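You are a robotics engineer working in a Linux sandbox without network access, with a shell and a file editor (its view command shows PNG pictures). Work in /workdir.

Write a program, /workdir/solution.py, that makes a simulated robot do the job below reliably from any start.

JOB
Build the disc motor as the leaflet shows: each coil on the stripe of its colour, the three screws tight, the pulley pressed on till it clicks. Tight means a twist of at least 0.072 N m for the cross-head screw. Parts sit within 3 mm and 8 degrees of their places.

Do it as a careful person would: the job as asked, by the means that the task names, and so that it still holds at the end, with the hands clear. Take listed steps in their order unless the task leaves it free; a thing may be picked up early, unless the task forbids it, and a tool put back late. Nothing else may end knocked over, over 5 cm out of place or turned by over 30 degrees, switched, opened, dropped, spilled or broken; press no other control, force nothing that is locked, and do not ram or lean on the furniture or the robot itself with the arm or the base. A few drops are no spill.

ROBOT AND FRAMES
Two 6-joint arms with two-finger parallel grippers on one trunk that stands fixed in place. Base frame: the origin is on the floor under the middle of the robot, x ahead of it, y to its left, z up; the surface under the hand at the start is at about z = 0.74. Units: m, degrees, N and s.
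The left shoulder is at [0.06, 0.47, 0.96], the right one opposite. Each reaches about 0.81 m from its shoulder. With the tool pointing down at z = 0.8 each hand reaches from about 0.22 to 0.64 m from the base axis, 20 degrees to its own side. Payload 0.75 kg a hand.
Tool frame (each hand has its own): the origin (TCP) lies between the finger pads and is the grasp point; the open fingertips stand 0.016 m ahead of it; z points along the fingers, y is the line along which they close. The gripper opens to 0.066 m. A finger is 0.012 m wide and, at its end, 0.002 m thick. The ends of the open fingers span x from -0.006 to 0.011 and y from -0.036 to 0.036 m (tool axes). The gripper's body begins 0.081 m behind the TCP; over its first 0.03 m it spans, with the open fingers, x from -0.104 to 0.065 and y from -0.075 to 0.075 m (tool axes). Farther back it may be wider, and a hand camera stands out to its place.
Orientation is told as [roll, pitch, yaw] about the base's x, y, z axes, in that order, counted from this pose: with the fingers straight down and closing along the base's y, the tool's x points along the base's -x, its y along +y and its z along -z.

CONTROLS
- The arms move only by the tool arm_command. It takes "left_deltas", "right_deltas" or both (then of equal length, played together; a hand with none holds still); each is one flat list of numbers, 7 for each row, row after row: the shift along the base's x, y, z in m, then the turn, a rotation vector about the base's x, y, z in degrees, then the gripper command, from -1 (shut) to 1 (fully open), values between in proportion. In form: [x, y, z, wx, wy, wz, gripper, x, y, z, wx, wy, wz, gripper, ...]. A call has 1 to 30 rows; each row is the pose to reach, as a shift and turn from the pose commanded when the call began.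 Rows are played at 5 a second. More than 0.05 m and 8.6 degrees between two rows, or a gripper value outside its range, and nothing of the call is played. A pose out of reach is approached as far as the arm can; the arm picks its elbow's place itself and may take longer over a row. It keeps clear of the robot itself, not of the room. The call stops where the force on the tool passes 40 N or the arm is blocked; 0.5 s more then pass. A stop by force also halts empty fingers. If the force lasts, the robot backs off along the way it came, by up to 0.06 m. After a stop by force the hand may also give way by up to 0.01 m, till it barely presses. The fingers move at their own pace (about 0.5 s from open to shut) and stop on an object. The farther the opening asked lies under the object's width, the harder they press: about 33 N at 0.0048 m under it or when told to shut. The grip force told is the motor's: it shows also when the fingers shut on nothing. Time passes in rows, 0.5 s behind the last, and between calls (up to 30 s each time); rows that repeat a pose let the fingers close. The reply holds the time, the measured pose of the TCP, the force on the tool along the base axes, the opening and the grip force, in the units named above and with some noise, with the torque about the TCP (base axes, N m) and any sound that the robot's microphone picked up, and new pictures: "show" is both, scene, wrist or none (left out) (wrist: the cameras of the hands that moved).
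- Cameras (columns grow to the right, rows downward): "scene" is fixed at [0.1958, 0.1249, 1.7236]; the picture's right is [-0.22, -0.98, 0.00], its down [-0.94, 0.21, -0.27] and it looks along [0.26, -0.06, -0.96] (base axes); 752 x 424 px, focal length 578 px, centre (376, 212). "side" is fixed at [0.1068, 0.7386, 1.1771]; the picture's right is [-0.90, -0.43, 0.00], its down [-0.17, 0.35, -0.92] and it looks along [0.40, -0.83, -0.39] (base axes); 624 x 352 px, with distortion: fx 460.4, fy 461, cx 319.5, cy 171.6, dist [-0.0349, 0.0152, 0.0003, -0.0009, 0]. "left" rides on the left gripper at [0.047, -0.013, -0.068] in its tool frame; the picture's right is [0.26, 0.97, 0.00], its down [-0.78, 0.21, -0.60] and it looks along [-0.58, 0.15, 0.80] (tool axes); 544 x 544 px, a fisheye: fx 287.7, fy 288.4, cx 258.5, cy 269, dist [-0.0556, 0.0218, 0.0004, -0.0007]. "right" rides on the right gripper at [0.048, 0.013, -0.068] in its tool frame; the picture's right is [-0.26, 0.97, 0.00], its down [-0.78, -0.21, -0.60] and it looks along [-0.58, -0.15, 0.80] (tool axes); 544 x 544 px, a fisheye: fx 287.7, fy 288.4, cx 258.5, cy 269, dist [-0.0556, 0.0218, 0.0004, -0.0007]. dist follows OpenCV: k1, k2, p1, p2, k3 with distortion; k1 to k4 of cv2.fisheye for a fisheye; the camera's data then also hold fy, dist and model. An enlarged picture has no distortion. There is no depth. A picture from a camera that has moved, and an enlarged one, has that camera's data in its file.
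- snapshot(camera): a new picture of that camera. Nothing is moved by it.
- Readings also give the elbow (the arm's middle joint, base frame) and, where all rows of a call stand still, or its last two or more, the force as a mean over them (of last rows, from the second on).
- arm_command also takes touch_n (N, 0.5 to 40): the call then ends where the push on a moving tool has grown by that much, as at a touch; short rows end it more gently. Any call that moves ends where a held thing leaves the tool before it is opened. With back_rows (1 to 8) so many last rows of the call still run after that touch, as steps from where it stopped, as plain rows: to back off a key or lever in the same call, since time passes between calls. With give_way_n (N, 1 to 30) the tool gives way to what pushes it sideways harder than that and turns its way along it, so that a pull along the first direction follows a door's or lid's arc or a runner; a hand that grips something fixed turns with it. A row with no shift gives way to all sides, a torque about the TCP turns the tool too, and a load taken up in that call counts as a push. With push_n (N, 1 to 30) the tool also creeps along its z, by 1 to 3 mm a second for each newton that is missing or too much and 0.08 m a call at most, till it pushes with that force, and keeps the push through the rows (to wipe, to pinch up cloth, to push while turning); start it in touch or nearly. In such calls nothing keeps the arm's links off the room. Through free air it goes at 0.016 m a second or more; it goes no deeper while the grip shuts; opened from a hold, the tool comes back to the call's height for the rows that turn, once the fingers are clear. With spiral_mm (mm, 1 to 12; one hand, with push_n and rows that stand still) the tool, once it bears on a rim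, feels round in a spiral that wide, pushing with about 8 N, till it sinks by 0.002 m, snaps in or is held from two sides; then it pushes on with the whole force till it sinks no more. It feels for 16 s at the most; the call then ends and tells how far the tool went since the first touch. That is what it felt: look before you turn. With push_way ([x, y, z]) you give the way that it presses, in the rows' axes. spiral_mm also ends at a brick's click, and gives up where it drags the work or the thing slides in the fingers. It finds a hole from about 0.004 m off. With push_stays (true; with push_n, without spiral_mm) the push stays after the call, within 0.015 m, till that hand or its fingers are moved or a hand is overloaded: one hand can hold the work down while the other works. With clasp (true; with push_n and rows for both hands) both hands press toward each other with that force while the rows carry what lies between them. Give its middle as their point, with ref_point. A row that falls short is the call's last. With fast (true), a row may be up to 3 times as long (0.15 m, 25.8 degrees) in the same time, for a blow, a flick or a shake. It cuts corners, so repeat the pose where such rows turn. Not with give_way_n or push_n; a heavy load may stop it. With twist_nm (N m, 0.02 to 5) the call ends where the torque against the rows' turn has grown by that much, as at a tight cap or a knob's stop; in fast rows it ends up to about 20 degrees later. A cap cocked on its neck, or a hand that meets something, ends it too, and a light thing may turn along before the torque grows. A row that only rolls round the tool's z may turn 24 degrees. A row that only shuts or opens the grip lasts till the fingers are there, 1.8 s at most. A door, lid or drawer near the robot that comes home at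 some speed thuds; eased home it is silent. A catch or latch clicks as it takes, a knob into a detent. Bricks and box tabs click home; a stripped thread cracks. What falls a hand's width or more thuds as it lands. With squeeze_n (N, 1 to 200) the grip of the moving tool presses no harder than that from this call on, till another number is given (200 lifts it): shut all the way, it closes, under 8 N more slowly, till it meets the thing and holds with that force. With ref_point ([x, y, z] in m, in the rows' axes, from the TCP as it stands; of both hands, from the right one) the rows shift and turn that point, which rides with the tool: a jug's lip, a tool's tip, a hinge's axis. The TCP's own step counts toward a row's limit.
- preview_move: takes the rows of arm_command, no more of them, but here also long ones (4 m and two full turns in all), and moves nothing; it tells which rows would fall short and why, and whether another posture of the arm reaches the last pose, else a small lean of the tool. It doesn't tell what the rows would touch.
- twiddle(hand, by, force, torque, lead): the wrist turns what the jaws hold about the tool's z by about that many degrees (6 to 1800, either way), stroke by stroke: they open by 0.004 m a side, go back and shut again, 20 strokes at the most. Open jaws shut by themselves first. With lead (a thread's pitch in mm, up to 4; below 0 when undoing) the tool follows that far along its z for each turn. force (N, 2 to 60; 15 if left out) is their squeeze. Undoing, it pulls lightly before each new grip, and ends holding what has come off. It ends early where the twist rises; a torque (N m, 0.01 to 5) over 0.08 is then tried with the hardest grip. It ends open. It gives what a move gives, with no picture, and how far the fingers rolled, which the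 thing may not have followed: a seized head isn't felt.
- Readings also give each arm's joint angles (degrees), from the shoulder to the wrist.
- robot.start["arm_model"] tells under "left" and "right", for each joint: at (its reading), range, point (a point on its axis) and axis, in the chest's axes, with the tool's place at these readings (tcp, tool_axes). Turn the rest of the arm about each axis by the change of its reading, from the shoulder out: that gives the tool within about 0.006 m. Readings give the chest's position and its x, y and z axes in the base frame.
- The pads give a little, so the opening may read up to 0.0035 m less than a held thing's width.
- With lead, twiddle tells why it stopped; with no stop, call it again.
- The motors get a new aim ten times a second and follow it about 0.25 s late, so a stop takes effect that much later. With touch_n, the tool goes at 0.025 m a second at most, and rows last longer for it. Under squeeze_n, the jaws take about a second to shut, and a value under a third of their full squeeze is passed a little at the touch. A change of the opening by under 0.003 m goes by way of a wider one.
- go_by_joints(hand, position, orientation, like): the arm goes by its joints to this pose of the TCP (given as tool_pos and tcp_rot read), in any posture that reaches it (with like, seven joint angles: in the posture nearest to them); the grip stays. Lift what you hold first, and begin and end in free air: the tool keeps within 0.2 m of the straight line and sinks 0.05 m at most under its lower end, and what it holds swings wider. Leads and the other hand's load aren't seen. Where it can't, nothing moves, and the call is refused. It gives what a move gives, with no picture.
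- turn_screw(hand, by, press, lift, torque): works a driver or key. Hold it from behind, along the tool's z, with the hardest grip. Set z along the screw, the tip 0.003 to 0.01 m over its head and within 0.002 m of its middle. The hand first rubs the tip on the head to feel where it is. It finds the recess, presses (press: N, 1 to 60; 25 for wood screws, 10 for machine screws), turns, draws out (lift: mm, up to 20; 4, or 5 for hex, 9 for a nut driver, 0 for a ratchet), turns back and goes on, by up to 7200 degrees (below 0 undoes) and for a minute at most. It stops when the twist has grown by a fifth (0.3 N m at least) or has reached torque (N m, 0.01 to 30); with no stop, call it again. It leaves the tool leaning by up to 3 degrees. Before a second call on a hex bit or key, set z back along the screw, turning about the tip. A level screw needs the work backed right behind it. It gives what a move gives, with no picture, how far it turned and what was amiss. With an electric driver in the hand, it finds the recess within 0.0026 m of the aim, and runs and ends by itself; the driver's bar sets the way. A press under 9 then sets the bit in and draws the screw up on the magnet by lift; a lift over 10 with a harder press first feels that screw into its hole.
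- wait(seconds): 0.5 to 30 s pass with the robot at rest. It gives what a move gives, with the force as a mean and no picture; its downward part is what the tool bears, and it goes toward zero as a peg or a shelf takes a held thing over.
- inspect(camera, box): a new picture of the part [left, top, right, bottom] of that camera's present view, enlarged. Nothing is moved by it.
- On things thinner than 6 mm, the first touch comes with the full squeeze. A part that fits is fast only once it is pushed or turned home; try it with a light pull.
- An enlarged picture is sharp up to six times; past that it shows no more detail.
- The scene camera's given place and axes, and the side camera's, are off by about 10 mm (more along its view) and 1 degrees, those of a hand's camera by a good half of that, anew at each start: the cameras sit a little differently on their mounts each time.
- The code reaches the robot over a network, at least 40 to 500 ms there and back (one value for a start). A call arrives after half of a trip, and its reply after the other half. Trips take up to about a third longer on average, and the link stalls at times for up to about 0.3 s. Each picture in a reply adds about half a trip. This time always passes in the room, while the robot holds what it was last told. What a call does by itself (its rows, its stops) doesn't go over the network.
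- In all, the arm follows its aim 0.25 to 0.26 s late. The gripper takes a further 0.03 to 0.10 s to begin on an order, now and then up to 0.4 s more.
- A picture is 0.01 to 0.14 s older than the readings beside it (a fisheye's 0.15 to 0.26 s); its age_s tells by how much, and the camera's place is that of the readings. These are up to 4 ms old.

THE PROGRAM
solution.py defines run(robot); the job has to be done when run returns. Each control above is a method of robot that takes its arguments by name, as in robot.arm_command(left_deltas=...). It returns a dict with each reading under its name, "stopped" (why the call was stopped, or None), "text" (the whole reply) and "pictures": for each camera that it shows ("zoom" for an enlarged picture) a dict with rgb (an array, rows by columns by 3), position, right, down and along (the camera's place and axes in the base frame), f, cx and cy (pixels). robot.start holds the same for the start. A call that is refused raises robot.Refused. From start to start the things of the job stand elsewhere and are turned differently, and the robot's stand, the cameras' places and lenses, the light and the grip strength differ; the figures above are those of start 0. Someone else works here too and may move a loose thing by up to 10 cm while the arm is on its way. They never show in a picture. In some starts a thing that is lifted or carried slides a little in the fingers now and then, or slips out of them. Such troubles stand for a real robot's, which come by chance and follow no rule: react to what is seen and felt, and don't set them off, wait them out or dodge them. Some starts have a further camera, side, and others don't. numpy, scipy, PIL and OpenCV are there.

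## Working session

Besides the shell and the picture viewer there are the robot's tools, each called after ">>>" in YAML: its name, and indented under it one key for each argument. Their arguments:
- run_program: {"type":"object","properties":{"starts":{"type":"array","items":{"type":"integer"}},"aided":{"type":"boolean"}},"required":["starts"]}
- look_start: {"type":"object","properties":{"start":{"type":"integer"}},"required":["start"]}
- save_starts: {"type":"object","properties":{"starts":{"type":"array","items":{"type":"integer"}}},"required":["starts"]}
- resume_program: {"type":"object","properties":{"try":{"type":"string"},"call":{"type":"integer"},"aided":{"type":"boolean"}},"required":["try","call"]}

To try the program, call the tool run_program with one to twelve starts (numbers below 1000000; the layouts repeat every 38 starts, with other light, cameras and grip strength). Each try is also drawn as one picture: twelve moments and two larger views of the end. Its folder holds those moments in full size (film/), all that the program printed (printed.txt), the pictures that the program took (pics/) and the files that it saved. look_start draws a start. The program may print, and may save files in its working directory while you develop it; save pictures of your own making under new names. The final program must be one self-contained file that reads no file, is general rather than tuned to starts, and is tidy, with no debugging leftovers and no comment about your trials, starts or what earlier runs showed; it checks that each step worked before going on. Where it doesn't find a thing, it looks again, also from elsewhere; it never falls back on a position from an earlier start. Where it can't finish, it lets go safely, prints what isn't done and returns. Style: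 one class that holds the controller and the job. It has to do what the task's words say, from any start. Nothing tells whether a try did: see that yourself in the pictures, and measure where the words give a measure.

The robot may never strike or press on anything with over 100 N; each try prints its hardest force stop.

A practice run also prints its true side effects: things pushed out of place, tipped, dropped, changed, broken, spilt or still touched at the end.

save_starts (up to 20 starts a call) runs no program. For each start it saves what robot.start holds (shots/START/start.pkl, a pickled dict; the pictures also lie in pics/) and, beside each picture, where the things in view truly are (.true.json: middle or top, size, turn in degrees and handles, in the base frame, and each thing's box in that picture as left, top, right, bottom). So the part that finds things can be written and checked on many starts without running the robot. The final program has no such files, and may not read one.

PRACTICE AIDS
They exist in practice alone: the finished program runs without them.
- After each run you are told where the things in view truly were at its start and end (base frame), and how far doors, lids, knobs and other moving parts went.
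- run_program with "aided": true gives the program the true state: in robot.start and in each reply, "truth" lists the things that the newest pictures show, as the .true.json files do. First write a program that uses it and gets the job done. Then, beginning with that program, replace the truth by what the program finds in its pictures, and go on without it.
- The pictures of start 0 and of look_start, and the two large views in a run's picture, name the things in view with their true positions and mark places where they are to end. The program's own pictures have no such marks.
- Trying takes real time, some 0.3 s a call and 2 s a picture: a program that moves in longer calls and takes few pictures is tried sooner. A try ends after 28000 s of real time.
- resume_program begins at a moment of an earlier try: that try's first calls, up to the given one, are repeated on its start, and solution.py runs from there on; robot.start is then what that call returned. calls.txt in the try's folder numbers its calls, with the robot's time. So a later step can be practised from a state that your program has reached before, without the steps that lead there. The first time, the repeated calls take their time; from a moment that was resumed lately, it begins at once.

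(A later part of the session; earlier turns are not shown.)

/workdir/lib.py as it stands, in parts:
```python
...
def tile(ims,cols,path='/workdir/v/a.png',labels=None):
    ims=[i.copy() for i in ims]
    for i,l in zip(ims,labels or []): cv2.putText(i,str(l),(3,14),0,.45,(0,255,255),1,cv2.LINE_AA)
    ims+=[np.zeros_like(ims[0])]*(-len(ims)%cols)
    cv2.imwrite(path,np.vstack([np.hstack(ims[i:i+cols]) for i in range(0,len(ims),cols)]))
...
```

View /workdir/v/a.png

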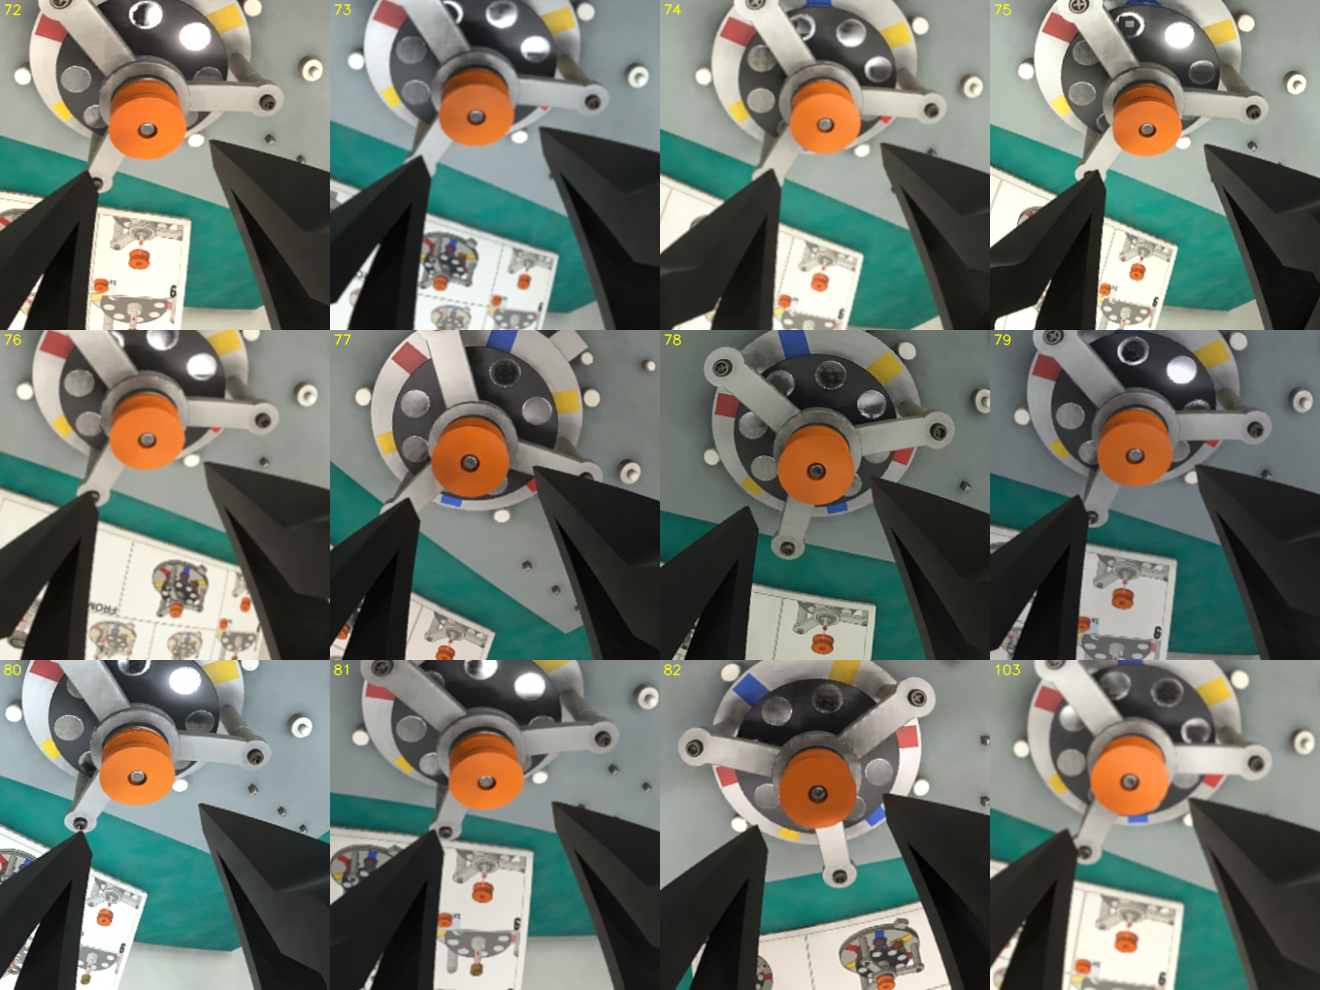

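```bash
cd /workdir; for s in 54 56 57 59 61 62 63 71; do echo $s $(grep " press" runs/038_start$s/notes.txt | awk '{printf "%s:%s ", $4, $NF}') "|" $(grep " press" runs/038_start$s/notes.txt | tail -1 | cut -d' ' -f5-); done
cat > v/fin.py <<'E'
exec(open('/workdir/lib.py').read())
F=[f for f in sorted(glob.glob('runs/039_start78/pics/*.png'),key=lambda f:int(f.split('/')[-1].split('_')[0])) if 56<=int(f.split('/')[-1].split('_')[0])<=111]
tile([cv2.resize(cv2.imread(f),(320,320)) for f in F],4,labels=[f.split('/')[-1] for f in F])
E
python3 v/fin.py; grep -n "#" solution.py | cut -c1-130; grep -c "^class " solution.py; cmp solution.py runs/039_start103/solution.py && echo unchanged
```

```text
54 10:False 16:True | 16 [ 3.4 3.2 -0.67] [2. 1.7 7.8] True
56 10:False 16:False 22:True | 22 [ 3.19 3.88 -0.54] [ 0.7 -0.2 9.1] True
57 10:False 16:False 22:True | 22 [ 3.22 3.18 -1.03] [ 2.6 3. 14.1] True
59 10:False 16:True | 16 [ 2.52 2.52 -1.32] [ 4.9 4.8 10.5] True
61 10:False 16:False 22:True | 22 [ 4.27 2.05 -0.95] [ 1.3 1.6 15.6] True
62 10:False 16:False 22:True | 22 [ 5.6 2.9 -0.99] [ 1. -0.6 13.1] True
63 10:False 16:False 22:True | 22 [ 3.72 4.08 -0.15] [-5.9 -5.8 8. ] True
71 10:False 16:False 22:True | 22 [ 3.7 2.34 -1.33] [-1.5 -0.9 14.1] True
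15:# ---------------------------------------------------------------------------------------------------- geometry
109:# ---------------------------------------------------------------------------------------------------- pictures
188:# ---------------------------------------------------------------------------------------------------- shapes
296:# ---------------------------------------------------------------------------------------------------- fitting
399:# ---------------------------------------------------------------------------------------------------- arms
401:JOINT_AXES = np.eye(3)[[2, 1, 1, 0, 1, 0]]  # azimuth, shoulder, elbow, forearm roll, wrist pitch, wrist roll
405:# Spreads of what the readings don't tell: the zero of each joint, the arm's foot and the camera's mount.
407:TIP = np.array([3.0, 0, 16])  # the middle of the fingertips in the tool's frame
527:# ---------------------------------------------------------------------------------------------------- the kit
642:BOARD_EDGES = (-170, 110, -285, 285)  # in the frame of the base
677:# ---------------------------------------------------------------------------------------------------- clearance
753:# ---------------------------------------------------------------------------------------------------- the parts
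818:THREAD = 2180  # degrees by which a screw turns from where its thread takes to where its head bears
873:# ---------------------------------------------------------------------------------------------------- finding
1120:# ---------------------------------------------------------------------------------------------------- the robot
1138:    # ------------------------------------------------------------------------------------------------ moving
1315:    # ------------------------------------------------------------------------------------------------ looking
1483:    # ------------------------------------------------------------------------------------------------ planning
1614:    # ------------------------------------------------------------------------------------------------ taking
1704:    # ------------------------------------------------------------------------------------------------ putting
1925:    # ------------------------------------------------------------------------------------------------ fastening
2133:    # ------------------------------------------------------------------------------------------------ the job
1
unchanged
```

View /workdir/v/a.png

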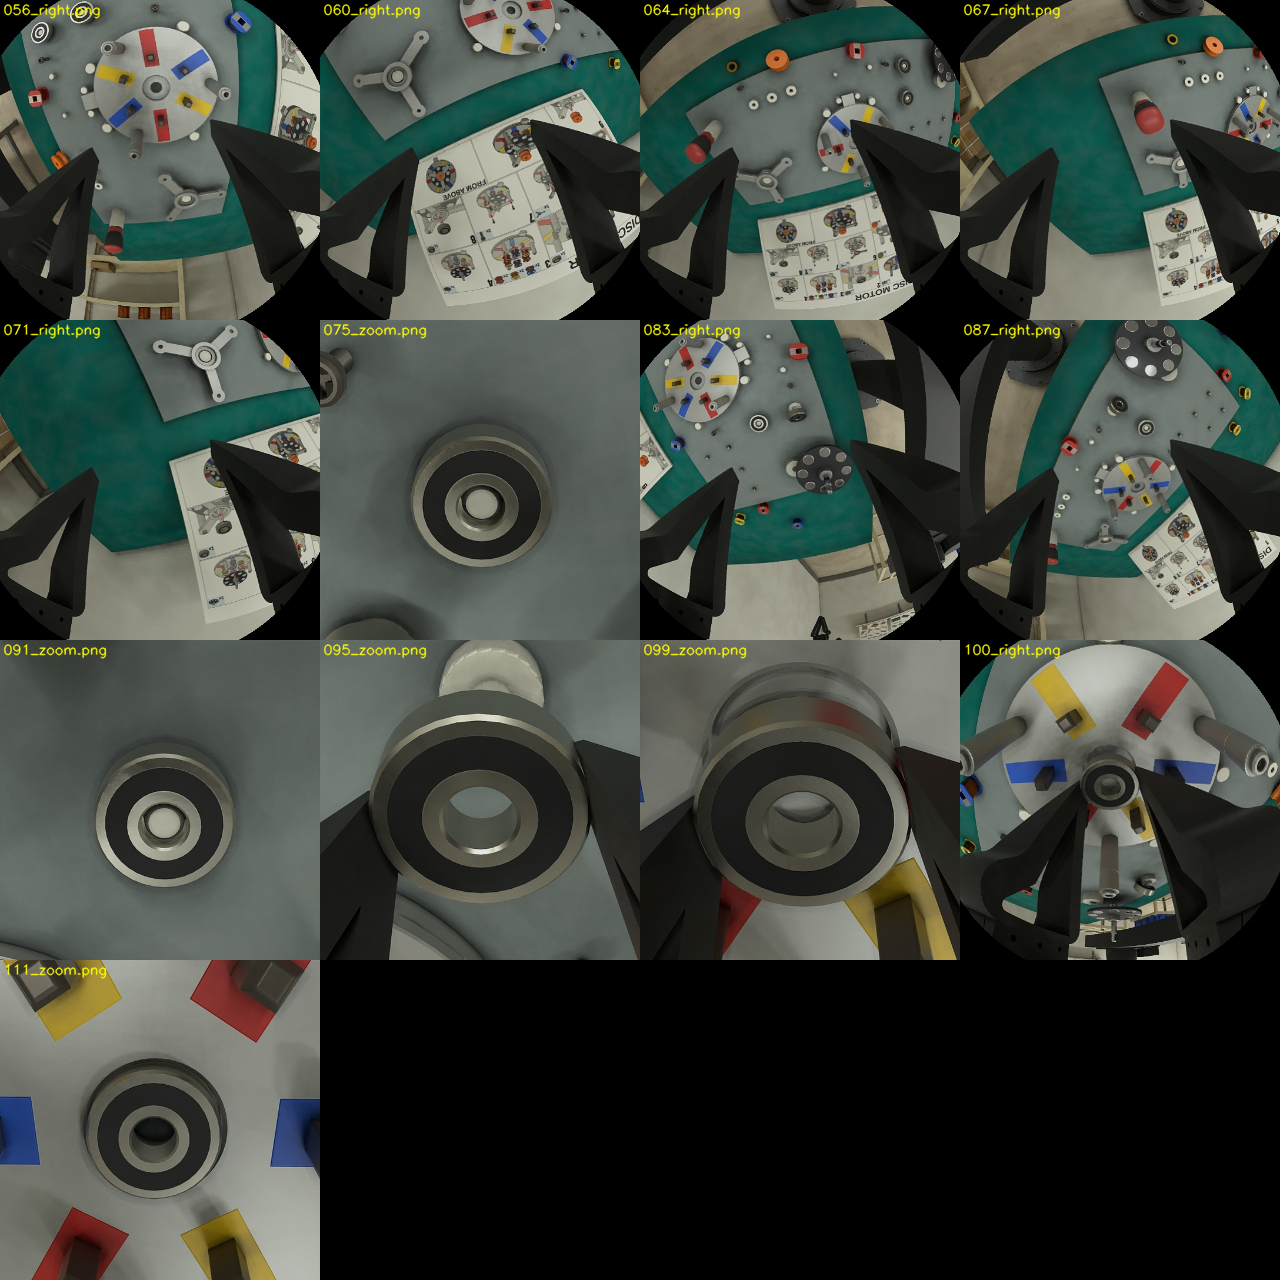

